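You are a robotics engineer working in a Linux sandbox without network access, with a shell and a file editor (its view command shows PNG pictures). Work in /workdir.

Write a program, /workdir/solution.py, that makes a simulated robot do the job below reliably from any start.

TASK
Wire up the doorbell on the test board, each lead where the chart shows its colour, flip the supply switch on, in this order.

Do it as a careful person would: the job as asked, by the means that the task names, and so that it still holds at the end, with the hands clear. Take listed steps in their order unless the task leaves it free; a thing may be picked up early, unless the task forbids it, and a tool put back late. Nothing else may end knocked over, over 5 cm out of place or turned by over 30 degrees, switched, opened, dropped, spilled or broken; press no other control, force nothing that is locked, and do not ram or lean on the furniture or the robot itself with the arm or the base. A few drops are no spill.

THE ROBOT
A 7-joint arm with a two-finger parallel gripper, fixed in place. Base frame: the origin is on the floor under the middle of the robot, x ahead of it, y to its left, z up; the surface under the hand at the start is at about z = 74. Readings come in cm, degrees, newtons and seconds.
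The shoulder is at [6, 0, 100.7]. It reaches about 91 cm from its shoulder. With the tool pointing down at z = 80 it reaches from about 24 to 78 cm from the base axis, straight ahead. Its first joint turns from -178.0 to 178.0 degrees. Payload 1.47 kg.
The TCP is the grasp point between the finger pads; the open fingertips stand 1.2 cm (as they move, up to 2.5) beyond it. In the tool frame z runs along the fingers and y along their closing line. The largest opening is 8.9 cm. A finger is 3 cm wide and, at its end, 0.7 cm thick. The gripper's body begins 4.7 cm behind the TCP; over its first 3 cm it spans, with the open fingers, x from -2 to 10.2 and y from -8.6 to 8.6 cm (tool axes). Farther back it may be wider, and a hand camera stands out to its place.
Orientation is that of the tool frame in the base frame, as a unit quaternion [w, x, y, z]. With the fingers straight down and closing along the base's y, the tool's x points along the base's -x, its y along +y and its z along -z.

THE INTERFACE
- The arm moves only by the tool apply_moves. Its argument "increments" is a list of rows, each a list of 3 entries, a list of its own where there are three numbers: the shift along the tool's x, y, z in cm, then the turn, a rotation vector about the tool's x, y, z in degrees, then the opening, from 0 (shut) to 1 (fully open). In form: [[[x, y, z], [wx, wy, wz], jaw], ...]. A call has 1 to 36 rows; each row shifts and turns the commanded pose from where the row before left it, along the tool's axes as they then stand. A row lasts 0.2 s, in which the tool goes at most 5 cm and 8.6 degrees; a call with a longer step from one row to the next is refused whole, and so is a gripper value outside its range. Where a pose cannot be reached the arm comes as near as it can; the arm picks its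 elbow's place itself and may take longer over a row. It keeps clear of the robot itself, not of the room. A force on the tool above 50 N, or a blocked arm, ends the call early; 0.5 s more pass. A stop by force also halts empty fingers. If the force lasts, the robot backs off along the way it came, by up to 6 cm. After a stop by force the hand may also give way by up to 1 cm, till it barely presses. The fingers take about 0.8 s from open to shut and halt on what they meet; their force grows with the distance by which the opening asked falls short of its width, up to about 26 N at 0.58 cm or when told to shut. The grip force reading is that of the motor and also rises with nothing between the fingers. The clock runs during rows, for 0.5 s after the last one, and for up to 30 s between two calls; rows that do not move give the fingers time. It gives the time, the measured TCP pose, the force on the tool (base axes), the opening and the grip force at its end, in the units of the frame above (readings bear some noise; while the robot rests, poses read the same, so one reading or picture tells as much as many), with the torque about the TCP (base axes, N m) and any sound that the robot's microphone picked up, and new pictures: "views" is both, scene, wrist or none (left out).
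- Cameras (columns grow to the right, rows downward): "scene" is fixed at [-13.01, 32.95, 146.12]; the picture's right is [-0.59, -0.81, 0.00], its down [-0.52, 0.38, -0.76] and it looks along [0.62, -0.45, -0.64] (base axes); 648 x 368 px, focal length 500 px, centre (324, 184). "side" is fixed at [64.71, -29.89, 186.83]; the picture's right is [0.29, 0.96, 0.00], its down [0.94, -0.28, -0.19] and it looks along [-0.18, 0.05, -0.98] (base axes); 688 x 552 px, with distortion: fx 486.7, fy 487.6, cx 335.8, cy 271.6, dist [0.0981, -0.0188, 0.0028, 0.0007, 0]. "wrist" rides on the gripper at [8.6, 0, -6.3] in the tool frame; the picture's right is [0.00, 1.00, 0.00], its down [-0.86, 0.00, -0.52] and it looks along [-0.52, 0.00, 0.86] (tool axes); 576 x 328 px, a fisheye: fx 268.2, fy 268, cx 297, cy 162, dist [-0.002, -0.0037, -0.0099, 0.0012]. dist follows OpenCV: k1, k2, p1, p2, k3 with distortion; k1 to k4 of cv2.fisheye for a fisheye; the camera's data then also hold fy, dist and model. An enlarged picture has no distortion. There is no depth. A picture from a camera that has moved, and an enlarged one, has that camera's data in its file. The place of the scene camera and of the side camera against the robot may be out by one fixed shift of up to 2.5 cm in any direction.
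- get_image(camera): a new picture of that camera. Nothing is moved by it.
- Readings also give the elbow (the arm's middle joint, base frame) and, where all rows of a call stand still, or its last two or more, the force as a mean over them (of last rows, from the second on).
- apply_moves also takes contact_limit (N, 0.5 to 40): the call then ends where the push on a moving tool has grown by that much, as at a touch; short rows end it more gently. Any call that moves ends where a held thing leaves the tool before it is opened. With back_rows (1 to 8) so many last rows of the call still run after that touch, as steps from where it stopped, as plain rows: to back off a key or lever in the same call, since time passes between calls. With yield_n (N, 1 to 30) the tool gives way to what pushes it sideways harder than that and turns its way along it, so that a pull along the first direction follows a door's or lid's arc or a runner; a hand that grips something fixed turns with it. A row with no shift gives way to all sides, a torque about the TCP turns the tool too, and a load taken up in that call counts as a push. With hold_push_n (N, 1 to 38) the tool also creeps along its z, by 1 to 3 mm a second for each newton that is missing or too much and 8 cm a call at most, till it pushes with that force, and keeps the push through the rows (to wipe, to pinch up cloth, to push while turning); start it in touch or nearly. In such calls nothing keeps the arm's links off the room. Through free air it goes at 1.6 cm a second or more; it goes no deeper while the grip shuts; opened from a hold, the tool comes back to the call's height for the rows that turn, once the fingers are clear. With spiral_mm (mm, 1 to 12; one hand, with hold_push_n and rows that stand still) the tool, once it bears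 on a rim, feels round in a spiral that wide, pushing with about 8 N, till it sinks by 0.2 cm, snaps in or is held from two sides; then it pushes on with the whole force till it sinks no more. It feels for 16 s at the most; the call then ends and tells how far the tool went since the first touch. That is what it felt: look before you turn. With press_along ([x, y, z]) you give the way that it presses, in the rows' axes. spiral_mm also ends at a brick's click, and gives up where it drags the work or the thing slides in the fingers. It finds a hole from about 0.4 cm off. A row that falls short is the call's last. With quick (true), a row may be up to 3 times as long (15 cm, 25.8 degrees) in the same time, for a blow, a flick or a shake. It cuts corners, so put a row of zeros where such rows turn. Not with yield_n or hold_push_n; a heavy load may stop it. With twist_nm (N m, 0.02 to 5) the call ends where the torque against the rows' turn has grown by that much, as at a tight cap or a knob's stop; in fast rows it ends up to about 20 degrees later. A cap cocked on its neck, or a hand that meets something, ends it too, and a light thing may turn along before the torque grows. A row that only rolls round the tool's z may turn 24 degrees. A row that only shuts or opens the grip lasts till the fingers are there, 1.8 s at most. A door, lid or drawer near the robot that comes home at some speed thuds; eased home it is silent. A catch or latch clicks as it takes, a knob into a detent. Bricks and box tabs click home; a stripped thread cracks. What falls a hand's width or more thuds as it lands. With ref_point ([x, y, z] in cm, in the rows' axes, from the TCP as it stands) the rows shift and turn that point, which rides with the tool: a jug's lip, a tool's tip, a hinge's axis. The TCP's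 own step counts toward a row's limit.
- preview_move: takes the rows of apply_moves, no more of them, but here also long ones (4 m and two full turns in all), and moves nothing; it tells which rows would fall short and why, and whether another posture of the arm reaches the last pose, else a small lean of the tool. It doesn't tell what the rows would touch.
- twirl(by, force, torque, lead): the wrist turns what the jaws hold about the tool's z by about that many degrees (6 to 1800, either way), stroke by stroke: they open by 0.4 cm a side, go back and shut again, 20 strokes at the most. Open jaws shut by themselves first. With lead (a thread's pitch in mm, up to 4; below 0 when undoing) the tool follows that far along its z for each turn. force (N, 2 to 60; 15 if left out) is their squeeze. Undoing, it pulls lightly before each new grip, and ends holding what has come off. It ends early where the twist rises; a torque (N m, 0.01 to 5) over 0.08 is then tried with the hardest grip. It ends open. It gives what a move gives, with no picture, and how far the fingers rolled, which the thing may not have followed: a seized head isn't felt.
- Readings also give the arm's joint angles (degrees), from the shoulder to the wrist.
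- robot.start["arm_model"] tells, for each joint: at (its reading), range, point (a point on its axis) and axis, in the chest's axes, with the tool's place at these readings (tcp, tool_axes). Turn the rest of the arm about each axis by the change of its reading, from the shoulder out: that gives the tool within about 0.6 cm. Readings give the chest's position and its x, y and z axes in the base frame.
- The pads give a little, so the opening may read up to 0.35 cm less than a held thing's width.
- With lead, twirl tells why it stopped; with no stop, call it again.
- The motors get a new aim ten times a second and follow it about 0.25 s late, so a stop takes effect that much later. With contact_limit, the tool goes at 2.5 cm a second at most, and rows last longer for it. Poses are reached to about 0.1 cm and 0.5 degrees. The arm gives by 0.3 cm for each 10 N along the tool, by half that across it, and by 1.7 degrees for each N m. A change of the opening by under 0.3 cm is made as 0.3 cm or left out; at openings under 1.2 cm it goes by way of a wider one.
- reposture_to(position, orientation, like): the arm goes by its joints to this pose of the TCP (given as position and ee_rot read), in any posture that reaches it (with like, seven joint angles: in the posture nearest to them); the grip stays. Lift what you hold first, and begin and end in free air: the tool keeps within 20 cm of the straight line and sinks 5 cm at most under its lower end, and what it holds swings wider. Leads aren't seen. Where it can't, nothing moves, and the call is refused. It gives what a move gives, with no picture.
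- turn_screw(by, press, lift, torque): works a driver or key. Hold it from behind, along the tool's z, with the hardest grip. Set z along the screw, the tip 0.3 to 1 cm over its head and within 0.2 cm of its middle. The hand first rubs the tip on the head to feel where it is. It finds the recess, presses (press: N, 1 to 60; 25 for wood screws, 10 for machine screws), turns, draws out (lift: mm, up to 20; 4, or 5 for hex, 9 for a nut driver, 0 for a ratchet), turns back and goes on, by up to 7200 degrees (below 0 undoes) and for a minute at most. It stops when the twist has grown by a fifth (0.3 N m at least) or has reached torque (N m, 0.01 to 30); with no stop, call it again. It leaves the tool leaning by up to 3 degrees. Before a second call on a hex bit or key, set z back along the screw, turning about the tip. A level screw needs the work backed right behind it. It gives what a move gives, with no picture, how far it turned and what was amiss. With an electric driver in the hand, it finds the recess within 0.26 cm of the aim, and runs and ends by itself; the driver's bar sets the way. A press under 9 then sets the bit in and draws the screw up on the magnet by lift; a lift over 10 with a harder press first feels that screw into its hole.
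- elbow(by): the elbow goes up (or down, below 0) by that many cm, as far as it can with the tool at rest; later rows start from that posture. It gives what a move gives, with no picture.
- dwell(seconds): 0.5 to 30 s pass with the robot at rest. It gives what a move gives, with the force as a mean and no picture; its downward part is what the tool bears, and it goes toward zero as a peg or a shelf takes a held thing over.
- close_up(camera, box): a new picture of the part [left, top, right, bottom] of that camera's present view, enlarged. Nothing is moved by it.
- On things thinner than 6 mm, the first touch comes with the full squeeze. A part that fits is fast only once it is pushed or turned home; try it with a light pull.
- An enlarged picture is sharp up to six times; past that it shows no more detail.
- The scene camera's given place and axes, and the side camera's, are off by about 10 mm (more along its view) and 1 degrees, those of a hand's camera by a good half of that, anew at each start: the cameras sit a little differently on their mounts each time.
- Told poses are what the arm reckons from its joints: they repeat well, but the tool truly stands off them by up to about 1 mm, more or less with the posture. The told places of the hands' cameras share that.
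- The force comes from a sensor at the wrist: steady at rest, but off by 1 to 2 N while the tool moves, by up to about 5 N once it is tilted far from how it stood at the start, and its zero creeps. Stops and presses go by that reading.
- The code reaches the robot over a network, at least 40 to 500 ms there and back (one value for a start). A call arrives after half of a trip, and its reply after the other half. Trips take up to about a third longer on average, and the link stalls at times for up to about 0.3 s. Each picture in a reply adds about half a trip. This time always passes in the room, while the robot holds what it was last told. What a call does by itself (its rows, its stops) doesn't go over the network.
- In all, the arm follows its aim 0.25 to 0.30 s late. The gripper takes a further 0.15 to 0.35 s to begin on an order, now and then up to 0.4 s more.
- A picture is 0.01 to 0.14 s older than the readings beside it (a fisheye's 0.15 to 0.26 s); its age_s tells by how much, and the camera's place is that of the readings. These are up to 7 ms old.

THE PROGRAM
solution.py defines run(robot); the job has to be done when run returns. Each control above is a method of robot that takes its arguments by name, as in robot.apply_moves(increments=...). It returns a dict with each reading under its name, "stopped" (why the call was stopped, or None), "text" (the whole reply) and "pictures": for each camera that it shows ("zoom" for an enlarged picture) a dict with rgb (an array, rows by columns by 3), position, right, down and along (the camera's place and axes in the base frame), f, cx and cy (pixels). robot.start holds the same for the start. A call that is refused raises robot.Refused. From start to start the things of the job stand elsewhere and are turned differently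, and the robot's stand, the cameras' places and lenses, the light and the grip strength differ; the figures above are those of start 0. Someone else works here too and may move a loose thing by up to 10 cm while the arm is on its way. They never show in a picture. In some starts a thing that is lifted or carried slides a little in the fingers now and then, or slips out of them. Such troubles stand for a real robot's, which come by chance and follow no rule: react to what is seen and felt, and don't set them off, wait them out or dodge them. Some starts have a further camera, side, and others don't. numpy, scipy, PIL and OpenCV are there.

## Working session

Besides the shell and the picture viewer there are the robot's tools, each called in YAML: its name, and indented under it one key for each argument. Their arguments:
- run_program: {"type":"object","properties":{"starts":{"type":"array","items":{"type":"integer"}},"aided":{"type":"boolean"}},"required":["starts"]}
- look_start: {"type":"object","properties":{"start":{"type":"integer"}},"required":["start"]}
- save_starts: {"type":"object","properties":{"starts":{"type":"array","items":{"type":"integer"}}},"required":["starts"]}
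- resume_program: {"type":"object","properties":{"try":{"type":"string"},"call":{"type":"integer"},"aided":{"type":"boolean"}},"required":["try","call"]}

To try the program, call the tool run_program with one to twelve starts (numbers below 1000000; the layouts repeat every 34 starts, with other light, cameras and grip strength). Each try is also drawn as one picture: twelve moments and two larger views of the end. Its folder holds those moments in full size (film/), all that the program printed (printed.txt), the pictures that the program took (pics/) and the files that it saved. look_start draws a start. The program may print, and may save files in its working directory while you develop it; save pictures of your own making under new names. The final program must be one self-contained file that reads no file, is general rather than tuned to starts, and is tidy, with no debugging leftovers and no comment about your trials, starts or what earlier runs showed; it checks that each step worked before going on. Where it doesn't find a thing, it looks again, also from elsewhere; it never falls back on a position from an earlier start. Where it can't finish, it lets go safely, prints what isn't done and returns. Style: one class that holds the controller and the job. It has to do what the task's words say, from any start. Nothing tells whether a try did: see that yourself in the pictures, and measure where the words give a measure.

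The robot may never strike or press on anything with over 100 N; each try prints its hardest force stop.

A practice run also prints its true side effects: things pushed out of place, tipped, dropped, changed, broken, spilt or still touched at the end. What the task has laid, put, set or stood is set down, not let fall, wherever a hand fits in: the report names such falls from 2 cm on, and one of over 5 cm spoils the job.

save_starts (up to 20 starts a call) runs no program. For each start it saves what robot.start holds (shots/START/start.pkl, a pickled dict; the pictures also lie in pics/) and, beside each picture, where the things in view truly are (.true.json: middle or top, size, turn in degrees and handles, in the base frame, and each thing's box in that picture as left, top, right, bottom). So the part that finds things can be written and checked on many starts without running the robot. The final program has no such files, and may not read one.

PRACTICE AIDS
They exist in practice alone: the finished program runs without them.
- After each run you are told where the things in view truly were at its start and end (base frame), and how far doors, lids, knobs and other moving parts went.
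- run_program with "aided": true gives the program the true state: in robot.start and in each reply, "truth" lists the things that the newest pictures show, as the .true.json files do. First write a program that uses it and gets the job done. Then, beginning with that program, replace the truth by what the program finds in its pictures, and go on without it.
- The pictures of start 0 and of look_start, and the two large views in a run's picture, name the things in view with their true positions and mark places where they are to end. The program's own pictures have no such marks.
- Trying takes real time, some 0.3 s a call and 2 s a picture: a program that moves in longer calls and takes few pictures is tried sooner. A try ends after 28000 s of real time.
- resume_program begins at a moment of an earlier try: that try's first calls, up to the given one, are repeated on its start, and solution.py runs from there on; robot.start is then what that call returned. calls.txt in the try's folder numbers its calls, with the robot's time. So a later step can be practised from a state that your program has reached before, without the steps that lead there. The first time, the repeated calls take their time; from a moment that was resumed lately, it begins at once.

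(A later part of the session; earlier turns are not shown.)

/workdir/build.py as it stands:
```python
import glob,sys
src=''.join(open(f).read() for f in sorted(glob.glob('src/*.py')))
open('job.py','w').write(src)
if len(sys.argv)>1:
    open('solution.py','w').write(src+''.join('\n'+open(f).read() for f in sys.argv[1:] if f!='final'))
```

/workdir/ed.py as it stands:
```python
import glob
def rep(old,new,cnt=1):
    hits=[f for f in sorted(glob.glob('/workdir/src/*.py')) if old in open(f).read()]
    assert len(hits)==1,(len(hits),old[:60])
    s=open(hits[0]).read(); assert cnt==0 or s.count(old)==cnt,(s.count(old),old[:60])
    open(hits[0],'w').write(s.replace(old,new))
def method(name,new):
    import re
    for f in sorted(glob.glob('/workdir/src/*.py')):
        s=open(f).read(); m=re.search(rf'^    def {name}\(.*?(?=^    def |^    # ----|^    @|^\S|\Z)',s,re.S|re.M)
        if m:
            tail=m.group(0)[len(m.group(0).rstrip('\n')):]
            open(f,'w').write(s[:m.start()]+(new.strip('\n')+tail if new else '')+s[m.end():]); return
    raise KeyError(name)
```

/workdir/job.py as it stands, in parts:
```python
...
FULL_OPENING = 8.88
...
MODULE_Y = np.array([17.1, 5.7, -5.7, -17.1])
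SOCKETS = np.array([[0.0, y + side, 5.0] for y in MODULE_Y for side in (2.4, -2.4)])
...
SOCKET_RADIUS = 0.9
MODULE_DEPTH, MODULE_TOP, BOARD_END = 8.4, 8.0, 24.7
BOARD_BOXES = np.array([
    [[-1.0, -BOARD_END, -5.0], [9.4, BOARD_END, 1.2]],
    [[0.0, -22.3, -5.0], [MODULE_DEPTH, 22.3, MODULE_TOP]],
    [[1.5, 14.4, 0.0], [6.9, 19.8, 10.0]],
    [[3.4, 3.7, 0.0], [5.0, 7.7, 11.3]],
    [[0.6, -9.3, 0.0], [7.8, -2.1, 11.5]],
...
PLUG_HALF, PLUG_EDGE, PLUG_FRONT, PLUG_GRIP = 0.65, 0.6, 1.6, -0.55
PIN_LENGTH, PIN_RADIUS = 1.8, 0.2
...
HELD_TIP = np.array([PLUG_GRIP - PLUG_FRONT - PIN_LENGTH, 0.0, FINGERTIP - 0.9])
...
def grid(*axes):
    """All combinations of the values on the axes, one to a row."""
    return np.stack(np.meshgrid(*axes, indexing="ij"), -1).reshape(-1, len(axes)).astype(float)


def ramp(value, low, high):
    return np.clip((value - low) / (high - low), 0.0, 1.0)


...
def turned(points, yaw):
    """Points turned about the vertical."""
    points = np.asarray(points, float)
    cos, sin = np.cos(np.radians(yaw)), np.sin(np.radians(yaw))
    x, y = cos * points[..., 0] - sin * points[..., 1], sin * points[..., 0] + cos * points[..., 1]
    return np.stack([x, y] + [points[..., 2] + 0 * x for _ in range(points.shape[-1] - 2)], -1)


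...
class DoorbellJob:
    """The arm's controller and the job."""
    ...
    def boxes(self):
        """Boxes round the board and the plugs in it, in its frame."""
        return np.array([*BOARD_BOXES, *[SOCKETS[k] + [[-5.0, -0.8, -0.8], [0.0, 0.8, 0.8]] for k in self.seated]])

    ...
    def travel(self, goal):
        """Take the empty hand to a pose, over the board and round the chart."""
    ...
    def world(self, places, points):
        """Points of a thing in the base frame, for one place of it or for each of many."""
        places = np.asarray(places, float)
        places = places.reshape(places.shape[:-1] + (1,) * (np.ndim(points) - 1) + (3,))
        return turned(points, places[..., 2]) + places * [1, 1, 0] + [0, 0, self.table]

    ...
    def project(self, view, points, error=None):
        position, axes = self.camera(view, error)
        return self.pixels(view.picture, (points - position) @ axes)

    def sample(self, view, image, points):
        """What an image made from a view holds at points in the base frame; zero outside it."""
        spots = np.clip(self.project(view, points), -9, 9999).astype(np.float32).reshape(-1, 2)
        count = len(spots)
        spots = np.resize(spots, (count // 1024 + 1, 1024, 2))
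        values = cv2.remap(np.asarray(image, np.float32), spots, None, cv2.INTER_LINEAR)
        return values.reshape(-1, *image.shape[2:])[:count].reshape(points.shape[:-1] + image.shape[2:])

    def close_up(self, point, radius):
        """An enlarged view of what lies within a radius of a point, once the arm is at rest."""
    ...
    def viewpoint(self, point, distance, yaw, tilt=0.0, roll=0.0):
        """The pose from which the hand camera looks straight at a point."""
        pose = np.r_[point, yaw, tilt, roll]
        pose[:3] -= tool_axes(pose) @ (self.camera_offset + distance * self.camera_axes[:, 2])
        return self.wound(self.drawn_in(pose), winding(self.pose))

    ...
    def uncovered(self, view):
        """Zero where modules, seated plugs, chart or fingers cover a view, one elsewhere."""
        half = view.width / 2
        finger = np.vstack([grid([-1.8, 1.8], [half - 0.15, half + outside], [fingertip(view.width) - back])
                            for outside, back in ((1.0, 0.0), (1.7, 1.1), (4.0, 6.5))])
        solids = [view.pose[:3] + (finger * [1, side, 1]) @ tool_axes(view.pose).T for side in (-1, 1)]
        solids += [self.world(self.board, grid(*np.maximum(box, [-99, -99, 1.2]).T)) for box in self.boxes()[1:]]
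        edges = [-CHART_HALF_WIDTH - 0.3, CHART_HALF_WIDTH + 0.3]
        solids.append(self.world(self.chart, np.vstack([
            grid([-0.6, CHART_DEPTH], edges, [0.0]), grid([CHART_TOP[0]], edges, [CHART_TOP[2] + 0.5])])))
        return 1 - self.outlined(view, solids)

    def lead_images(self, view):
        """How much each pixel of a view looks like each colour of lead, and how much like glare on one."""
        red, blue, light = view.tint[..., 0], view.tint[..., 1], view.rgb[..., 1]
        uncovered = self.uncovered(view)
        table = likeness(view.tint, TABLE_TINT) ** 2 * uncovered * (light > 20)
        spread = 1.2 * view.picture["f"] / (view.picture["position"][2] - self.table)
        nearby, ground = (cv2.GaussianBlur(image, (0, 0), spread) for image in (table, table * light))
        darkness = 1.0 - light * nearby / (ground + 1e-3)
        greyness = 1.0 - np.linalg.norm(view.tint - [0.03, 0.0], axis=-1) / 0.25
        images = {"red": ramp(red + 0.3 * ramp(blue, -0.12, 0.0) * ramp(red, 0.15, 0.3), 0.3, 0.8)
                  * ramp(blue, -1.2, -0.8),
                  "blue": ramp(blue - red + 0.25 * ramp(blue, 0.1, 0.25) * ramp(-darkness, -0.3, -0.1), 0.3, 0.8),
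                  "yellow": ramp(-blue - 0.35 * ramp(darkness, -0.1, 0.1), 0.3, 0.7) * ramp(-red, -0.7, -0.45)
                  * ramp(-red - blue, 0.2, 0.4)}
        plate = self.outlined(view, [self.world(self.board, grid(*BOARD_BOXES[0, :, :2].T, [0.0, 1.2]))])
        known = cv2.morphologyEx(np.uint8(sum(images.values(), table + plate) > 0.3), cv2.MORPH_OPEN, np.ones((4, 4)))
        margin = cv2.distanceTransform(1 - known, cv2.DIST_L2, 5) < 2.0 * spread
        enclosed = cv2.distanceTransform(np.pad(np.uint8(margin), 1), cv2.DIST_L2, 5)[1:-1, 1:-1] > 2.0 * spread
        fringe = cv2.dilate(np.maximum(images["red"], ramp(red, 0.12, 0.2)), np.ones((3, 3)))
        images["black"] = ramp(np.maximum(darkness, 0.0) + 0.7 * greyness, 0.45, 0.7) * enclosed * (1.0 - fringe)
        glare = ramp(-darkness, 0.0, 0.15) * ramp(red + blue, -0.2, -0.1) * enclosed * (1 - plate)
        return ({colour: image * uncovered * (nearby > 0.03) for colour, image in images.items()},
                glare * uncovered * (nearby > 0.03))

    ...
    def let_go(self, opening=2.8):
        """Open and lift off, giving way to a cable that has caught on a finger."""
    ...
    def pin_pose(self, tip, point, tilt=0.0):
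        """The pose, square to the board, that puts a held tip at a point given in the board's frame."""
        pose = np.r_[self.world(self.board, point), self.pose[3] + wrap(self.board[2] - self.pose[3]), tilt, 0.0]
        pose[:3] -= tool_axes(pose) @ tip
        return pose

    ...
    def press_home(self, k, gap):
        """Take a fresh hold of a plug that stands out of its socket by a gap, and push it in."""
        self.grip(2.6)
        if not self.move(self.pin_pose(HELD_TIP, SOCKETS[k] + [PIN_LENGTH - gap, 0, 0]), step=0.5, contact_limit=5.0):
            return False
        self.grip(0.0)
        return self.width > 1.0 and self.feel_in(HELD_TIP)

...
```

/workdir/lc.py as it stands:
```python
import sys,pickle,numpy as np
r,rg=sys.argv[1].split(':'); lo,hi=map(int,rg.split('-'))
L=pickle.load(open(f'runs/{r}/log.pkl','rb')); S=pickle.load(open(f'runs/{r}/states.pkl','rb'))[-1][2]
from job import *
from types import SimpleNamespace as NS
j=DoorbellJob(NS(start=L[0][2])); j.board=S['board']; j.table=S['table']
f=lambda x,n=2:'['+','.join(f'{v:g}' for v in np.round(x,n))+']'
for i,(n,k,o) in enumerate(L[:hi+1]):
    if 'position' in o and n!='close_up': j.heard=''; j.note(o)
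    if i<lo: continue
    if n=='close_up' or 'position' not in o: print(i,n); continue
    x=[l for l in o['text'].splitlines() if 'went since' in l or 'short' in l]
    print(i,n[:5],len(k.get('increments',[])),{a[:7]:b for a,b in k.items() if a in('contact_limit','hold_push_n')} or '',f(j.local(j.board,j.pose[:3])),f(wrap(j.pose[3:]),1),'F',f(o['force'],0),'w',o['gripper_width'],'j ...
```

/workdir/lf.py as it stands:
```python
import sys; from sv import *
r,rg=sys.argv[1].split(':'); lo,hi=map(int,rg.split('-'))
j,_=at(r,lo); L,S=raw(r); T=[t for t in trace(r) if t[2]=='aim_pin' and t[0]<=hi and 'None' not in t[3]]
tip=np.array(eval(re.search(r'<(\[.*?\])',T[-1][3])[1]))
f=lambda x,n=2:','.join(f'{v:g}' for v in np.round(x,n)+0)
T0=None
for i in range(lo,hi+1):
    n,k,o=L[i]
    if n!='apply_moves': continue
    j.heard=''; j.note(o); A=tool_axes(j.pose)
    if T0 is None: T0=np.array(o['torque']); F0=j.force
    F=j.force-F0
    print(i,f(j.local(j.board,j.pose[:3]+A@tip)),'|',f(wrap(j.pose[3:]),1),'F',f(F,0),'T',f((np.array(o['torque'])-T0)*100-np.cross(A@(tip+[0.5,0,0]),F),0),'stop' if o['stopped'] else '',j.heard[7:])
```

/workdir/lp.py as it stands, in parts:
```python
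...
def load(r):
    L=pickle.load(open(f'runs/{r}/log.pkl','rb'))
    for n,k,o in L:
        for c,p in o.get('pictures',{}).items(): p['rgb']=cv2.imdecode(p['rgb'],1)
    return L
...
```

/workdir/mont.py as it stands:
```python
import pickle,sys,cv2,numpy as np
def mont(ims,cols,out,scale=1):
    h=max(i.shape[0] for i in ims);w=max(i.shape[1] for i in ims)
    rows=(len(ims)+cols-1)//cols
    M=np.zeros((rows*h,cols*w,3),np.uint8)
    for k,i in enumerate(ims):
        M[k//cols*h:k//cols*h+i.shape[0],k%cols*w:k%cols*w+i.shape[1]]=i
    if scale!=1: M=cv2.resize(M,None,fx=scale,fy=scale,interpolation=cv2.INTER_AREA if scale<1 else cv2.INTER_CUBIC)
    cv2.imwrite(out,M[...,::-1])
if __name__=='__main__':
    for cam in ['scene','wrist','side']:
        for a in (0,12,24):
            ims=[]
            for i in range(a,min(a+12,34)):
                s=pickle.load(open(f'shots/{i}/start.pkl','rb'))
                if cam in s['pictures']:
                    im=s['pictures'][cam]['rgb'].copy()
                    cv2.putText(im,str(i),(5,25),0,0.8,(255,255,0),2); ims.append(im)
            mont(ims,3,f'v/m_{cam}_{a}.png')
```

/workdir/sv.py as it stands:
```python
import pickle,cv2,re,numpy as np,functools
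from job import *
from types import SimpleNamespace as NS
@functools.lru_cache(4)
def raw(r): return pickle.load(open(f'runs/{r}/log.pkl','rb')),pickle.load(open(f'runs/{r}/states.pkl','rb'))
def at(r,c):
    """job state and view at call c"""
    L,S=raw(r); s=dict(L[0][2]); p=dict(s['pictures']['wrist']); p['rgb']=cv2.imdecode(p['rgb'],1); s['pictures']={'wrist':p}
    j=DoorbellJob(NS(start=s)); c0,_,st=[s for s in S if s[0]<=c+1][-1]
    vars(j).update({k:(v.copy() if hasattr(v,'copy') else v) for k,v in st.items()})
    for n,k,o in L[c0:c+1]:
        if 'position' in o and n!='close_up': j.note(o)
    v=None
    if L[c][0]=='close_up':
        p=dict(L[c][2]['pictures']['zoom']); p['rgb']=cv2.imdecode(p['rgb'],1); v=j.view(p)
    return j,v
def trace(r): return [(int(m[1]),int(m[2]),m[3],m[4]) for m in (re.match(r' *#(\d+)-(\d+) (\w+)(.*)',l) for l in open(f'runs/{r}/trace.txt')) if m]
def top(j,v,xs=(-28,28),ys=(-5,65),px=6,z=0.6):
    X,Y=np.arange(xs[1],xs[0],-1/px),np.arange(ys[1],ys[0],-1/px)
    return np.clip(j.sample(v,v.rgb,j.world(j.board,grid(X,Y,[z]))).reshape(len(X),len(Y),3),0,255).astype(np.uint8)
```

View /workdir/v/a.png

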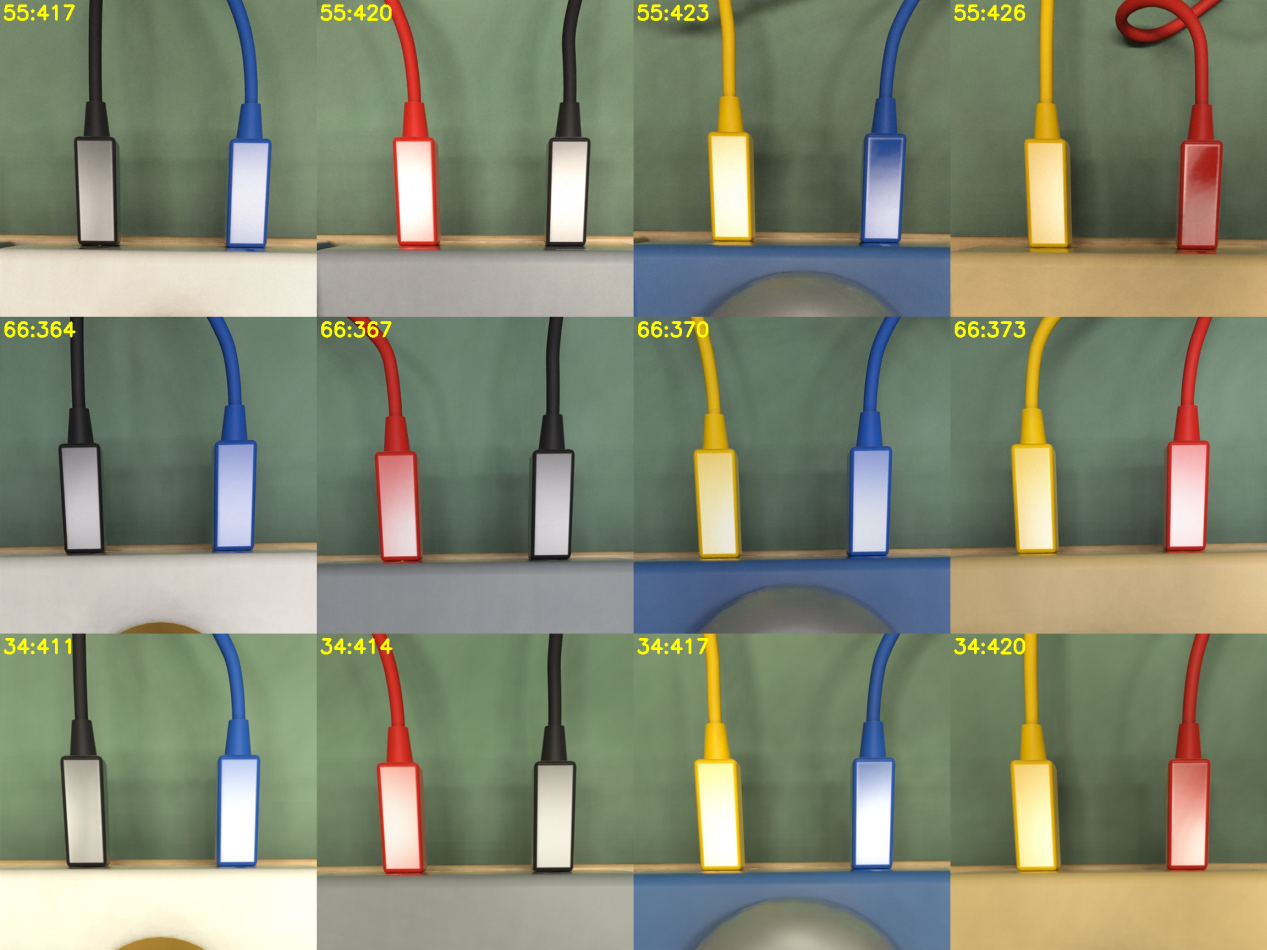

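```bash
cd /workdir && cat > t_gap0.py <<'E'
from sv import *
from mont import mont
import sys
ims=[]
for r in sys.argv[1:]:
    for lo,c,n,rest in [t for t in trace(r) if t[2]=='plug_gaps'][:4]:
        j,v=at(r,c); m=int(rest[1]); im=v.picture['rgb'].copy()
        for k in (2*m,2*m+1):
            P=SOCKETS[k]+np.array([[0,-.65,.6],[0,.65,.6],[-3.2,.65,.6],[-3.2,-.65,.6]])
            cv2.polylines(im,[j.project(v,j.world(j.board,P)).round().astype(np.int32)],True,(255,0,255),1)
        ims.append(im[150:500])
    print(r,j.board.round(2),round(j.table,2),j.mount_error.round(2))
mont(ims,4,'v/a.png',0.6)
E
python3 t_gap0.py 017_start55 017_start66 017_start34
python3 - <<'E'
import glob,pickle,numpy as np
for r in sorted(glob.glob('/workdir/runs/01[457]*')):
    S=pickle.load(open(r+'/states.pkl','rb')); st=S[-1][2]
    b=st['board']; n=[s[0] for s in S if s[1]=='read_chart']
    print(r[14:],np.round([(b[0]-47.9+2.5)%5-2.5,(b[1]+1+2.5)%5-2.5,b[2]],2),round(st['table'],2),st['mount_error'].round(2),n)
E
```

```text
017_start55 [ 47.49 -16.07  -0.05] 73.93 [ 0.53 -0.5   0.22 -0.5  -0.46 -0.57]
017_start66 [57.51  3.98  0.06] 74.03 [-0.16  0.06  0.3   0.29 -0.54  0.62]
017_start34 [ 52.44 -15.93   0.12] 74.02 [ 0.57  0.4  -0.35 -0.58 -0.14  0.44]
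014_start37 [-0.41 -0.01  0.01] 73.99 [-0.31 -0.12 -0.63 -0.11 -0.17  0.07] [16]
014_start39 [-0.41  0.02  0.03] 73.98 [-0.01  0.27  0.07 -0.12 -0.24 -0.25] [16]
014_start41 [-0.41  0.02  0.14] 74.05 [-0.61  0.1  -0.6   0.01 -0.2  -0.07] [16]
014_start43 [-0.36  0.   -0.04] 74.05 [-0.37  0.26  0.1   0.68 -0.53  0.19] [16]
014_start44 [-0.39 -0.06  0.01] 74.06 [ 0.15  0.45  0.32 -0.48  0.41  0.16] [16]
014_start45 [-0.46 -0.03 -0.03] 74.07 [ 0.39 -0.17  0.81 -0.19  0.16  0.59] [16]
014_start46 [-0.4  -0.01  0.06] 74.07 [-0.52 -0.09  0.14 -0.23  0.15 -0.12] [16]
014_start51 [-0.39  0.04  0.02] 74.04 [ 0.18  0.22 -0.25  0.52  0.84  0.16] [16]
014_start56 [-0.37  0.01  0.  ] 74.07 [ 0.25  0.05 -0.67  0.31 -0.22  0.12] [19]
014_start59 [-0.43  0.01 -0.05] 74.03 [-0.32  0.11  0.09 -0.09 -0.21 -0.33] [16]
014_start60 [-0.39 -0.07 -0.02] 73.96 [-0.49  0.13  0.11  0.58  0.01 -0.43] [16]
014_start65 [-0.39  0.03  0.11] 74.05 [-0.21  0.15  1.72  0.35 -0.28  0.38] [22]
015_start35 [-0.4   0.06 -0.04] 74.07 [-0.55 -0.29  0.06 -0.2   0.4   0.13] [16]
015_start36 [-0.41 -0.01 -0.27] 74.1 [ 0.25 -0.18 -1.2   0.05  0.05 -0.62] [22]
015_start38 [-0.44  0.05  0.13] 74.07 [ 0.36  0.14 -0.28  0.21 -0.84 -0.06] [16]
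015_start40 [-0.44 -0.04 -0.01] 74.04 [ 0.07  0.36  0.32 -0.06 -0.04 -0.08] [16]
015_start42 [-0.45 -0.   -0.03] 74.04 [-0.35  0.35  0.18 -0.35 -0.25  0.42] [16]
015_start47 [-0.41 -0.06  0.03] 74.05 [ 0.06  0.5  -0.16 -0.05 -0.06  0.23] [16]
015_start48 [-0.35 -0.04 -0.09] 74.05 [-0.08 -0.62  0.79  0.23  0.12  0.31] [16]
015_start49 [-0.4  -0.05 -0.02] 74.05 [-0.34 -0.5  -1.3  -0.2   0.06  0.53] [16]
015_start50 [-0.38 -0.01  0.07] 74.04 [-0.12 -0.38  1.3  -0.2   0.03  0.47] [16]
015_start52 [-0.39 -0.02 -0.17] 74.07 [ 0.25 -0.27  0.12 -0.09 -0.82 -0.18] [22]
015_start53 [-0.48 -0.05  0.03] 74.0 [-0.11  0.67 -0.37  0.84  0.77  0.65] [16]
015_start54 [-0.39 -0.    0.11] 74.04 [-0.29 -0.5  -1.04  0.02  0.62 -0.26] [16]
017_start1001 [-0.46  0.06  0.03] 74.0 [-0.62 -0.24 -0.4  -0.24  0.6   0.1 ] [16]
017_start20002 [-0.36 -0.01 -0.03] 74.11 [ 0.56  0.12 -0.57  0.01 -0.02  0.39] [16]
017_start34 [-0.46  0.07  0.12] 74.02 [ 0.57  0.4  -0.35 -0.58 -0.14  0.44] [16]
017_start55 [-0.41 -0.07 -0.05] 73.93 [ 0.53 -0.5   0.22 -0.5  -0.46 -0.57] [16]
017_start57 [-0.34 -0.    0.03] 74.08 [ 0.42  0.36  0.37 -0.21  0.08 -0.62] [16]
017_start58 [-0.43 -0.   -0.03] 74.01 [ 0.5  -0.07  0.09 -0.01 -0.65  0.03] [16]
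017_start61 [-0.42  0.01  0.01] 74.04 [ 0.17 -0.44  0.69  0.04 -0.27  0.14] [16]
017_start62 [-0.33 -0.06 -0.11] 74.05 [ 0.43  0.21  0.42 -0.44  0.2  -0.61] [16]
017_start63 [-0.43 -0.04 -0.07] 74.05 [-0.32 -0.06 -1.12  0.4  -0.55 -0.11] [16]
017_start64 [-0.4  -0.03  0.  ] 74.04 [ 0.03 -0.5   0.07  0.32 -0.29 -0.06] [16]
017_start66 [-0.39 -0.02  0.06] 74.03 [-0.16  0.06  0.3   0.29 -0.54  0.62] [16]
017_start67 [-0.42  0.02  0.11] 73.99 [-0.11  0.18 -1.42 -0.14  0.11 -0.  ] [16]
```

View /workdir/v/a.png

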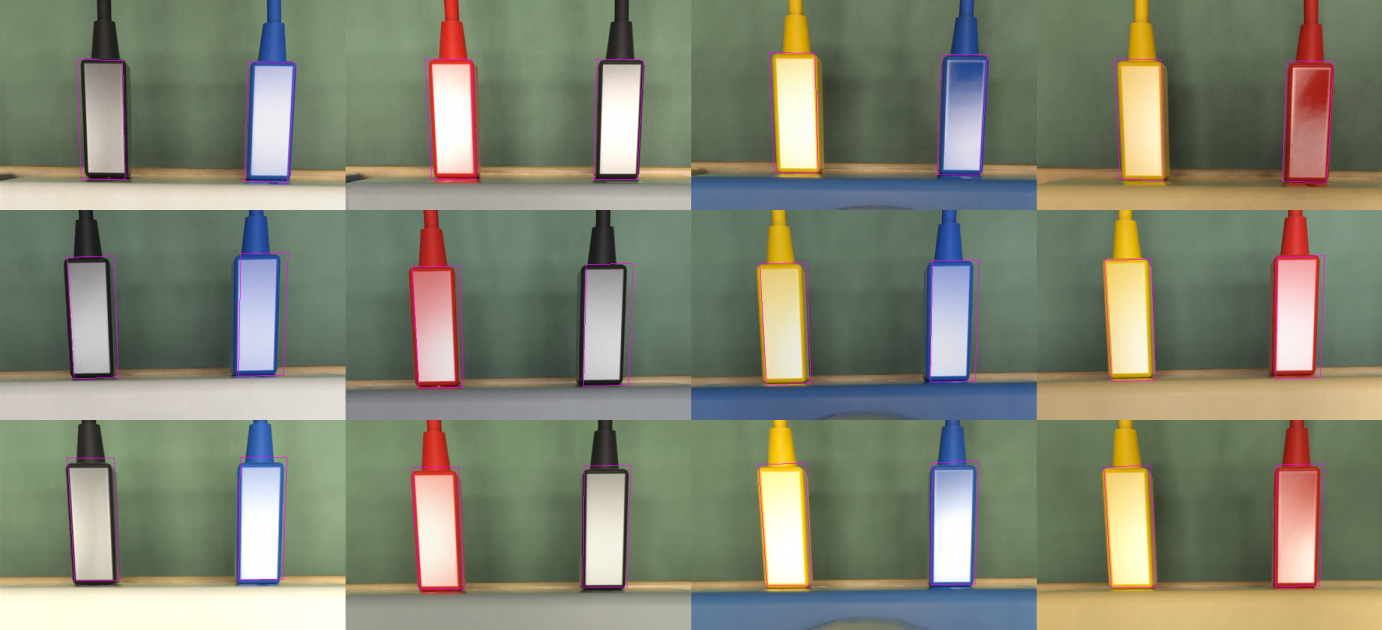

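```bash
cd /workdir && python3 - <<'E'
from ed import *
method('plug_gaps','''
    def spot_gap(self, view, socket):
        """How far a plug stands out of a socket, gauged from the edge of the board's plate; None if there is none."""
        def around(xs, ys, z):
            return self.world(self.board, socket + grid(xs, ys, [z]))

        logs = np.log(view.rgb + 10.0)
        logs -= np.median(self.sample(view, logs, around(np.arange(-4.5, -1.5, 0.2), [-1.5, 1.5], 0.0)), axis=0)
        solid = np.maximum(ramp(logs.std(-1), 0.03, 0.1), ramp(np.abs(logs.mean(-1)), 0.4, 0.8))

        def fit(inside, outside, shifts):
            covered, bare = (self.sample(view, solid, points + turned(shifts, self.board[2])[:, None]).mean(1)
                             for points in (inside, outside))
            best = (covered - bare).argmax()
            return shifts[best, 0], covered[best]

        band, rear, front = np.arange(0.02, 1.0, 0.04), -2 * PLUG_FRONT, BOARD_BOXES[0, 0, 0]
        plug, cover = fit(around(rear + band, [-0.58, -0.5, 0.0, 0.5, 0.58], PLUG_EDGE),
                          around(rear - band, [-0.58, -0.5, 0.5, 0.58], PLUG_EDGE),
                          grid(np.arange(-1.6, 0.5, 0.02), np.arange(-0.6, 0.61, 0.04), [0]))
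        plate, _ = fit(*[around(front + side * band / 4, [-2.4, -1.6, 1.6, 2.4], BOARD_BOXES[0, 1, 2] - socket[2])
                         for side in (1, -1)], grid(np.arange(-0.4, 0.41, 0.02), [0], [0]))
        return 0.8 * plate - plug if cover > 0.6 else None

    def plug_gaps(self, module):
        """Look down a module's face and gauge the plugs in its sockets."""
        self.opening = FULL_OPENING
        self.travel(self.viewpoint(self.world(self.board, [7.0, MODULE_Y[module], 5.0]), 23.0, self.board[2], -12.0))
        view = self.close_up(self.world(self.board, [-3.0, MODULE_Y[module], 5.0]), 4.5)
        return {k: self.spot_gap(view, SOCKETS[k]) for k in (2 * module, 2 * module + 1)}
''')
E
python3 build.py
cat > t_gap1.py <<'E'
# cache the gap views
from sv import *
import glob,sys
from multiprocessing import Pool
def f(r):
    out=[]
    for lo,c,n,rest in [t for t in trace(r) if t[2]=='plug_gaps'][:4]:
        j,v=at(r,c); out.append((r,c,int(rest[1]),{k:x for k,x in vars(j).items() if k not in('robot','lens')},v.picture))
    return out
if __name__=='__main__':
    with Pool(4) as p: D=sum(p.map(f,[r[5:] for r in sorted(glob.glob('runs/01[457]*'))]),[])
    pickle.dump(D,open('gaps.pkl','wb')); print(len(D))
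E
python3 t_gap1.py
cat > t_gap.py <<'E'
from job import *
import pickle,collections
R=collections.defaultdict(list); N=0; allg=[]
for r,c,m,st,p in pickle.load(open('gaps.pkl','rb')):
    j=DoorbellJob.__new__(DoorbellJob); vars(j).update(st); v=j.view(p)
    g=[j.spot_gap(v,SOCKETS[k]) for k in (2*m,2*m+1)]; R[r]+=g; allg+=[x for x in g if x is not None]
    e=j.spot_gap(v,np.array([0,MODULE_Y[m],5.0]))
    if e is not None: N+=1; print('false',r,c,e)
for r,g in R.items():
    if any(x is None or abs(x-np.median(allg))>0.07 for x in g): print(r,[None if x is None else round(float(x),2) for x in g])
print(len(allg),np.percentile(allg,[0,5,50,95,100]).round(3),N)
E
python3 t_gap.py
```

```text
144
014_start37 [-0.3, -0.28, 0.21, -0.28, -0.01, 0.3, 0.38, 0.32]
014_start39 [-0.34, -0.38, 0.23, 0.12, 0.09, -0.3, -0.32, -0.3]
014_start41 [-0.34, -0.38, 0.2, -0.32, 0.19, 0.68, 0.42, 0.42]
014_start43 [0.08, 0.32, 0.17, -0.32, 0.14, 0.32, 0.2, 0.32]
014_start44 [-0.34, -0.38, 0.22, -0.34, 0.14, 0.32, 0.28, 0.38]
014_start45 [0.44, 0.42, 0.36, 0.42, -0.26, -0.24, -0.3, -0.28]
014_start46 [-0.36, -0.38, 0.16, -0.34, -0.0, -0.32, 0.36, 0.36]
014_start51 [-0.32, 0.25, -0.36, 0.34, -0.32, -0.28, 0.32, 0.32]
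014_start56 [-0.34, -0.38, 0.15, -0.32, 0.21, 0.24, 0.3, 0.32]
014_start59 [-0.3, -0.32, -0.36, -0.32, -0.34, -0.32, 0.22, -0.32]
014_start60 [-0.34, -0.34, 0.23, -0.32, 0.15, 0.34, 0.32, 0.34]
014_start65 [-0.32, -0.36, -0.38, -0.36, 0.26, 0.32, 0.18, 0.3]
015_start35 [0.42, 0.36, -0.32, -0.28, -0.22, -0.28, 0.2, 0.28]
015_start36 [-0.28, -0.34, 0.19, 0.32, 0.21, 0.24, 0.24, 0.19]
015_start38 [-0.38, -0.4, 0.24, -0.36, 0.16, -0.32, 0.26, 0.24]
015_start40 [-0.34, -0.36, 0.17, -0.32, 0.02, 0.32, 0.18, 0.29]
015_start42 [-0.32, -0.36, 0.09, 0.34, -0.32, -0.3, -0.34, -0.34]
015_start47 [-0.4, -0.42, 0.24, 0.28, 0.2, 0.32, 0.11, 0.22]
015_start48 [-0.3, -0.34, 0.2, 0.24, 0.32, 0.29, 0.17, 0.26]
015_start49 [-0.34, -0.36, 0.18, -0.32, 0.12, -0.34, 0.14, 0.21]
015_start50 [-0.34, -0.36, -0.34, -0.32, -0.32, -0.3, 0.22, 0.15]
015_start52 [-0.28, -0.32, 0.19, -0.3, 0.21, -0.32, 0.36, 0.38]
015_start53 [-0.36, -0.38, 0.21, 0.3, 0.24, 0.3, 0.14, 0.28]
015_start54 [-0.36, -0.4, 0.2, -0.34, 0.18, -0.28, 0.2, 0.24]
017_start1001 [-0.3, -0.32, 0.26, -0.28, 0.2, -0.28, 0.12, 0.28]
017_start20002 [-0.32, -0.34, 0.19, -0.3, 0.27, 0.32, 0.18, 0.29]
017_start34 [-0.44, -0.46, -0.42, 0.23, -0.38, -0.38, -0.36, -0.34]
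017_start55 [-0.28, 0.16, -0.34, -0.3, -0.34, -0.34, 0.25, 0.03]
017_start57 [-0.34, -0.38, -0.34, -0.32, -0.34, -0.32, -0.32, -0.32]
017_start58 [-0.32, -0.34, 0.22, -0.26, 0.26, 0.26, 0.24, 0.36]
017_start61 [-0.32, -0.34, 0.24, -0.34, -0.34, -0.32, -0.36, -0.36]
017_start62 [-0.3, -0.32, -0.32, -0.28, -0.32, -0.3, 0.26, 0.26]
017_start63 [-0.32, -0.34, 0.26, -0.34, -0.34, -0.34, 0.26, -0.26]
017_start64 [-0.32, -0.36, 0.2, -0.32, 0.11, 0.28, 0.18, 0.32]
017_start66 [-0.34, -0.38, 0.02, 0.32, 0.12, 0.32, 0.22, 0.28]
017_start67 [-0.34, -0.38, -0.36, -0.32, -0.34, -0.32, -0.32, -0.3]
288 [-0.46 -0.38 -0.27  0.36  0.68] 0
```

```bash
cd /workdir && cat > t_gap2.py <<'E'
from job import *
import pickle
from mont import mont
ims=[]
for r,c,m,st,p in pickle.load(open('gaps.pkl','rb'))[:4]:
    j=DoorbellJob.__new__(DoorbellJob); vars(j).update(st); v=j.view(p)
    logs=np.log(v.rgb+10); s=SOCKETS[2*m]
    logs-=np.median(j.sample(v,logs,j.world(j.board,s+grid(np.arange(-4.5,-1.5,.2),[-1.5,1.5],[0]))),axis=0)
    solid=np.maximum(ramp(logs.std(-1),.03,.1),ramp(abs(logs.mean(-1)),.4,.8))
    im=p['rgb'].copy()
    cv2.polylines(im,[j.project(v,j.world(j.board,np.array([[-1,s[1]+2,1.2],[-1,s[1]-3,1.2]]))).round().astype(np.int32)],True,(255,0,255),1)
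    ims+= [im[150:520],np.uint8(255*np.dstack([solid]*3))[150:520]]
mont(ims,4,'v/a.png',0.5)
E
python3 t_gap2.py
```

```text
(no output)
```

View /workdir/v/a.png

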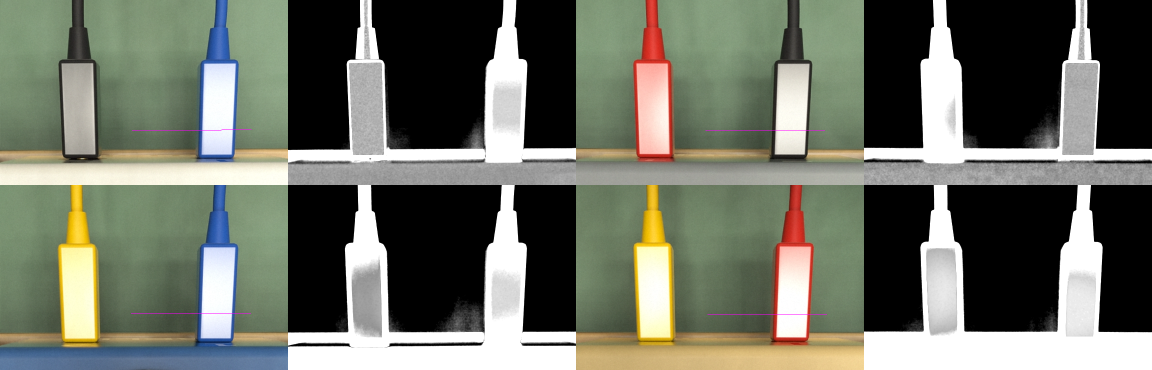

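```bash
cd /workdir && python3 - <<'E'
from ed import *
method('spot_gap','''
    def spot_gap(self, view, socket):
        """How far a plug stands out of a socket, gauged from the edge of the board's plate; None if there is none."""
        def around(xs, ys, z):
            return self.world(self.board, socket + grid(xs, ys, [z]))

        logs = np.log(view.rgb + 10.0)
        logs -= np.median(self.sample(view, logs, around(np.arange(-4.5, -1.5, 0.2), [-1.5, 1.5], 0.0)), axis=0)
        solid = np.maximum(ramp(logs.std(-1), 0.035, 0.08), ramp(np.abs(logs.mean(-1) + 0.15), 0.45, 0.7))

        def fit(inside, outside, shifts):
            covered, bare = (self.sample(view, solid, points + turned(shifts, self.board[2])[:, None]).mean(1)
                             for points in (inside, outside))
            best = (covered - bare).argmax()
            return shifts[best, 0], covered[best]

        band, rear = np.arange(0.02, 1.0, 0.04), -2 * PLUG_FRONT
        plug, cover = fit(around(rear + band, [-0.58, -0.5, 0.0, 0.5, 0.58], PLUG_EDGE),
                          around(rear - band, [-0.58, -0.5, 0.5, 0.58], PLUG_EDGE),
                          grid(np.arange(-1.6, 0.5, 0.02), np.arange(-0.6, 0.61, 0.04), [0]))
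        plate, _ = fit(*[around(PLATE_FRONT + side * band / 5, [-2.4, -1.6, 1.6, 2.4], PLATE_TOP - socket[2])
                         for side in (1, -1)], grid(np.arange(-0.3, 0.31, 0.02), [0], [0]))
        return 0.8 * plate - plug if cover > 0.6 else None
''')
rep("""MODULE_DEPTH, MODULE_TOP, BOARD_END = 8.4, 8.0, 24.7
BOARD_BOXES = np.array([
    [[-1.0, -BOARD_END, -5.0], [9.4, BOARD_END, 1.2]],""","""MODULE_DEPTH, MODULE_TOP = 8.4, 8.0
PLATE_FRONT, PLATE_END, PLATE_TOP = -0.3, 24.7, 1.2
BOARD_BOXES = np.array([
    [[-1.0, -PLATE_END, -5.0], [9.4, PLATE_END, PLATE_TOP]],""")
rep("np.maximum(box, [-99, -99, 1.2]).T)) for box in self.boxes()[1:]]","np.maximum(box, [-99, -99, PLATE_TOP]).T)) for box in self.boxes()[1:]]")
rep("[0.0, 1.2]))])","[0.0, PLATE_TOP]))])")
E
grep -n BOARD_END src/*; python3 build.py; python3 t_gap.py
```

```text
014_start39 [0.04, 0.0, 0.02, 0.5, 0.04, 0.1, 0.05, 0.07]
014_start41 [0.03, -0.01, 0.01, 0.05, 0.03, 1.03, 0.0, 0.0]
014_start43 [0.0, -0.05, 0.01, 0.05, 0.04, 0.06, 0.04, 0.04]
014_start46 [0.01, -0.03, -0.0, 0.04, 0.03, 0.05, -0.01, 0.01]
015_start35 [0.07, 0.01, -0.0, 0.06, 0.12, 0.06, 0.04, 0.04]
017_start63 [0.05, 0.03, 0.02, 0.06, 0.06, 0.06, 0.06, 0.16]
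288 [-5.200e-02  1.000e-03  4.400e-02  7.200e-02  1.032e+00] 0
```

```bash
cd /workdir && cat > t_gap2.py <<'E'
from job import *
import pickle,sys
from mont import mont
ims=[]
for r,c,m,st,p in pickle.load(open('gaps.pkl','rb')):
    if f'{r[9:]}:{m}' not in sys.argv: continue
    j=DoorbellJob.__new__(DoorbellJob); vars(j).update(st); v=j.view(p)
    logs=np.log(v.rgb+10); s=SOCKETS[2*m+1]
    logs-=np.median(j.sample(v,logs,j.world(j.board,s+grid(np.arange(-4.5,-1.5,.2),[-1.5,1.5],[0]))),axis=0)
    solid = np.maximum(ramp(logs.std(-1), 0.035, 0.08), ramp(np.abs(logs.mean(-1) + 0.15), 0.45, 0.7))
    im=p['rgb'].copy()
    ims+= [im[100:520],np.uint8(255*np.dstack([solid]*3))[100:520]]
mont(ims,4,'v/a.png',0.5)
E
python3 t_gap2.py 39:1 41:2 63:3 35:2
```

```text
(no output)
```

View /workdir/v/a.png

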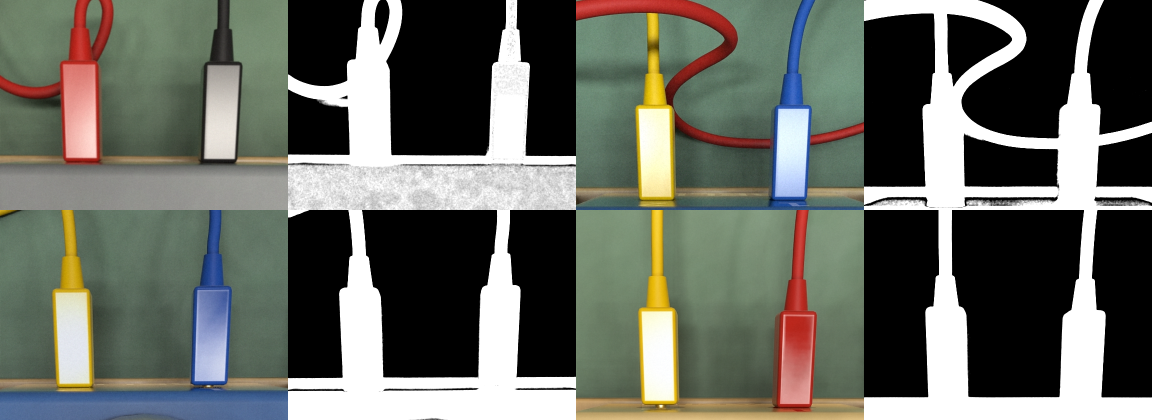

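```bash
cd /workdir && python3 - <<'E'
from ed import *
method('spot_gap','''
    def spot_gap(self, view, socket):
        """How far a plug stands out of a socket, gauged from the edge of the board's plate; None if there is none."""
        def seen(image, xs, ys, z):
            points = self.world(self.board, socket + grid(xs, ys, [z]))
            return self.sample(view, image, points.reshape(len(xs), len(ys), 3))

        logs = np.log(view.rgb + 10.0)
        logs -= np.median(seen(logs, np.arange(-4.5, -1.5, 0.2), [-1.5, 1.5], 0.0), axis=(0, 1))
        solid = np.maximum(ramp(logs.std(-1), 0.035, 0.08), ramp(np.abs(logs.mean(-1) + 0.15), 0.45, 0.7))

        def cover(ys):
            return seen(solid, np.arange(-3.0, -1.9, 0.1), ys, PLUG_EDGE).mean()

        def end(xs, ys, z):
            return xs[np.cumsum(seen(solid, xs, ys, z).mean(1) - 0.5).argmax()]

        body = np.arange(-0.6, 0.61, 0.04)
        aside = max(body, key=lambda y: cover(y + body) - cover(y + body / 2 + 0.66 * np.sign(body)) / 2)
        if cover(aside + body) < 0.6:
            return None
        rear = max(end(np.arange(-2.6, -5.0, -0.02), aside + side * np.array([0.46, 0.52]), PLUG_EDGE)
                   for side in (1, -1))
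        plate = max(end(PLATE_FRONT + np.arange(0.3, -0.3, -0.02), [y - 0.2, y + 0.2], PLATE_TOP - socket[2])
                    for y in (-1.6, 1.6))
        return 0.8 * (plate - PLATE_FRONT) - rear - 2 * PLUG_FRONT
''')
E
python3 build.py; python3 t_gap.py; python3 lf.py 017_start63:335-372
```

```text
014_start43 [0.0, -0.04, 0.02, 0.06, 0.04, 0.06, 0.05, 0.04]
015_start52 [0.05, 0.03, 0.02, 0.06, 0.04, 0.01, -0.01, -0.03]
017_start63 [0.05, 0.04, 0.02, 0.06, 0.06, 0.06, 0.04, 0.16]
288 [-0.036  0.004  0.052  0.084  0.156] 0
335 -0.46,-19.59,4.97 | -0.3,-0.9,-0.1 F 0,0,0 T 0,0,0  
336 -0.18,-19.45,5.08 | 0.2,-0.5,0.2 F -1,0,0 T 0,-14,1  
337 0.01,-19.5,5.06 | 0.2,-0.6,0.2 F 0,0,0 T -6,-6,0  
338 0.23,-19.47,5.01 | 0.1,-1.3,0.2 F 0,-1,0 T -4,1,-1  
339 0.34,-19.48,4.99 | 0,-2.1,0.2 F -2,-1,2 T -1,0,1  
340 0.5,-19.49,5.02 | -0.1,-2.7,0.2 F -3,-1,0 T -4,-1,0  
341 0.6,-19.49,5.01 | -0.2,-3.8,0.3 F -5,0,2 T 0,-1,0  
342 0.65,-19.48,5.01 | 0.1,-4.5,0.2 F -9,0,3 T 1,-9,0  
343 0.81,-19.49,4.97 | 0.1,-4.6,0.2 F -8,0,0 T -4,-6,-3  
344 0.81,-19.5,4.96 | -0.6,-5.3,0.4 F -13,0,2 T -6,-21,5  
345 0.82,-19.5,4.96 | -0.5,-5.2,0.2 F -14,0,1 T -5,-20,-5  
346 0.82,-19.51,4.97 | -0.8,-4.9,0.4 F -17,0,1 T 0,-15,8  
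347 0.83,-19.5,4.96 | -0.6,-5,0.7 F -22,1,4 T 0,-18,-1  
348 0.83,-19.51,4.96 | -0.6,-5,0.5 F -22,0,1 T 0,-18,-1  
349 0.88,-19.52,4.98 | -0.6,-4.8,0.7 F -26,1,1 T -2,-16,1  
350 0.89,-19.52,4.98 | -0.5,-4.6,0.3 F -10,-2,-1 T -3,-11,-2  
351 0.89,-19.52,4.99 | -0.5,-4.5,0.2 F -1,0,0 T -4,-6,0  
352 1.56,-19.5,5.11 | 0,0.6,0.1 F 0,0,0 T -4,-6,0  
353 1.56,-19.5,5.11 | 0,0.6,0.1 F 0,0,0 T 0,-4,1  
354 1.63,-19.48,5.12 | -0.1,0.5,0.1 F -4,0,2 T -3,-3,0  
355 1.8,-19.5,5.12 | -0.1,0.3,0.1 F -5,0,2 T -6,3,2  
356 1.88,-19.51,5.11 | -0.2,-0.3,-0.2 F -7,0,4 T 1,-2,1  
357 1.93,-19.51,5.1 | -0.2,-0.6,-0.1 F -9,0,4 T 1,1,0  
358 1.99,-19.48,5.09 | 0.1,-1.3,0.1 F -11,1,2 T -11,-2,-1  
359 2.03,-19.48,5.09 | 0.1,-1.6,0.1 F -12,1,1 T -1,2,0  
360 2.09,-19.52,5.07 | -0.2,-2.2,0.3 F -15,0,1 T 2,4,2  
361 2.31,-19.51,5.07 | -0.5,-2.3,0.1 F -14,0,-1 T 0,-26,7  
362 2.36,-19.5,5.1 | -0.1,-1.4,0.3 F -16,1,-1 T -15,-22,3  snap
363 2.36,-19.49,5.09 | 0.1,-1.4,0.1 F -4,-1,-3 T 4,-26,-4  
364 2.37,-19.5,5.11 | 0.1,-1.3,0.1 F 0,0,1 T -7,2,-1  
365 2.42,-19.58,6.85 | 0,-1.1,0 F -1,0,1 T 5,-10,2 stop 
366 2.44,-19.49,11.94 | 0.1,-1.3,0.1 F 0,0,0 T 0,-4,1  
367 10.07,17.1,16.14 | -0.1,-12.2,0.1 F 0,0,0 T 3,0,0  
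370 9.98,5.64,16.08 | -0.1,-11.9,-0.2 F 0,0,1 T -1,4,-1  
```

```bash
cd /workdir && python3 lc.py 017_start63:363-367; cat > e4.py <<'E'
def exp(j,r):
    g=j.plug_gaps(3)
    k=7; gap=0.1
    j.opening=2.6
    j.travel(j.pin_pose(HELD_TIP, SOCKETS[k] + [PIN_LENGTH - gap, 0.0, 5.0]))
    j.press_home(k,gap); j.let_go(2.6)
    j.plug_gaps(3)
E
python3 mkres.py e4.py 017_start63:366
```

```text
363 apply 2  [-1.5,-19.49,7.05] [0.1,-1.4,0.1] F [-4,-2,-4] w 1.27 j7 145 el 128  
364 apply 1  [-1.5,-19.5,7.06] [0.1,-1.3,0.1] F [0,-1,0] w 2.59 j7 145 el 128  
365 apply 4 {'contact': 5.0} [-1.45,-19.56,8.79] [0,-1.1,0] F [-1,-2,0] w 2.59 j7 146 el 129 stopped in row 1: the force on 
366 apply 3 {'contact': 5.0} [-1.43,-19.49,13.89] [0.1,-1.3,0.1] F [0,-1,-1] w 2.59 j7 151 el 130  
367 apply 16  [6.64,17.12,18.79] [-0.1,-12.2,0.1] F [0,-1,-1] w 8.88 j7 175 el 123  
```

resume_program:
  try: "017_start63"
  call: 366

```text
start 63: the program ran to its end; ended at 805 s after 22 calls; force stops 0; side effects: none; picture: runs/018_start63/film.png
truly, at the start (base frame, cm): patch lead middle [57.1, 42.1, 74.3]; banana plug middle [70.3, 39.0, 74.6], turned -117.0 degrees; banana plug middle [67.5, 33.4, 74.6], turned -117.0 degrees; patch lead middle [33.7, 36.8, 74.3]; banana plug middle [46.6, 32.6, 74.6], turned -121.0 degrees; banana plug middle [43.4, 27.3, 74.6], turned -121.0 degrees; patch lead middle [36.4, -35.4, 74.3]; banana plug middle [48.5, -29.2, 74.6], turned -76.0 degrees; banana plug middle [49.9, -35.3, 74.6], turned -76.0 degrees; patch lead middle [49.6, -43.6, 74.3]; banana plug middle [62.9, -41.1, 74.6], turned -93.0 degrees; banana plug middle [62.7, -47.3, 74.6], turned -93.0 degrees; supply switch middle [51.8, 5.7, 84.0],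 turned to -26.0 degrees (shut -26.0, open 26.0)
truly, at the end (base frame, cm): patch lead middle [33.5, 10.7, 76.3]; banana plug middle [46.3, 13.7, 79.0], turned -90.0 degrees; banana plug middle [46.3, 7.1, 79.0], turned -90.0 degrees; patch lead middle [34.6, 7.2, 76.4]; banana plug middle [46.3, 18.5, 79.0], turned -90.0 degrees; banana plug middle [46.3, -4.3, 79.0], turned -90.0 degrees; patch lead middle [34.0, -6.7, 76.4]; banana plug middle [46.3, 2.3, 79.0], turned -90.0 degrees; banana plug middle [46.3, -15.7, 79.0], turned -90.0 degrees; patch lead middle [33.6, -15.2, 76.4]; banana plug middle [46.3, -9.1, 79.0], turned -90.0 degrees; banana plug middle [46.3, -20.5, 79.0], turned -90.0 degrees; supply switch middle [51.8, 5.7, 84.0], turned to -26.0 degrees (shut -26.0, open 26.0); wiring chart middle [83.2, 8.3, 87.3], turned -90.0 degrees
truly, parts that move: supply switch turns from -26 (shut) to 26 (open) degrees: -26 at the start, -26 to -26 on the way, -26 at the end
(0.04,0.16) (feel_in@17) (0.04,0.06) | real 21
```

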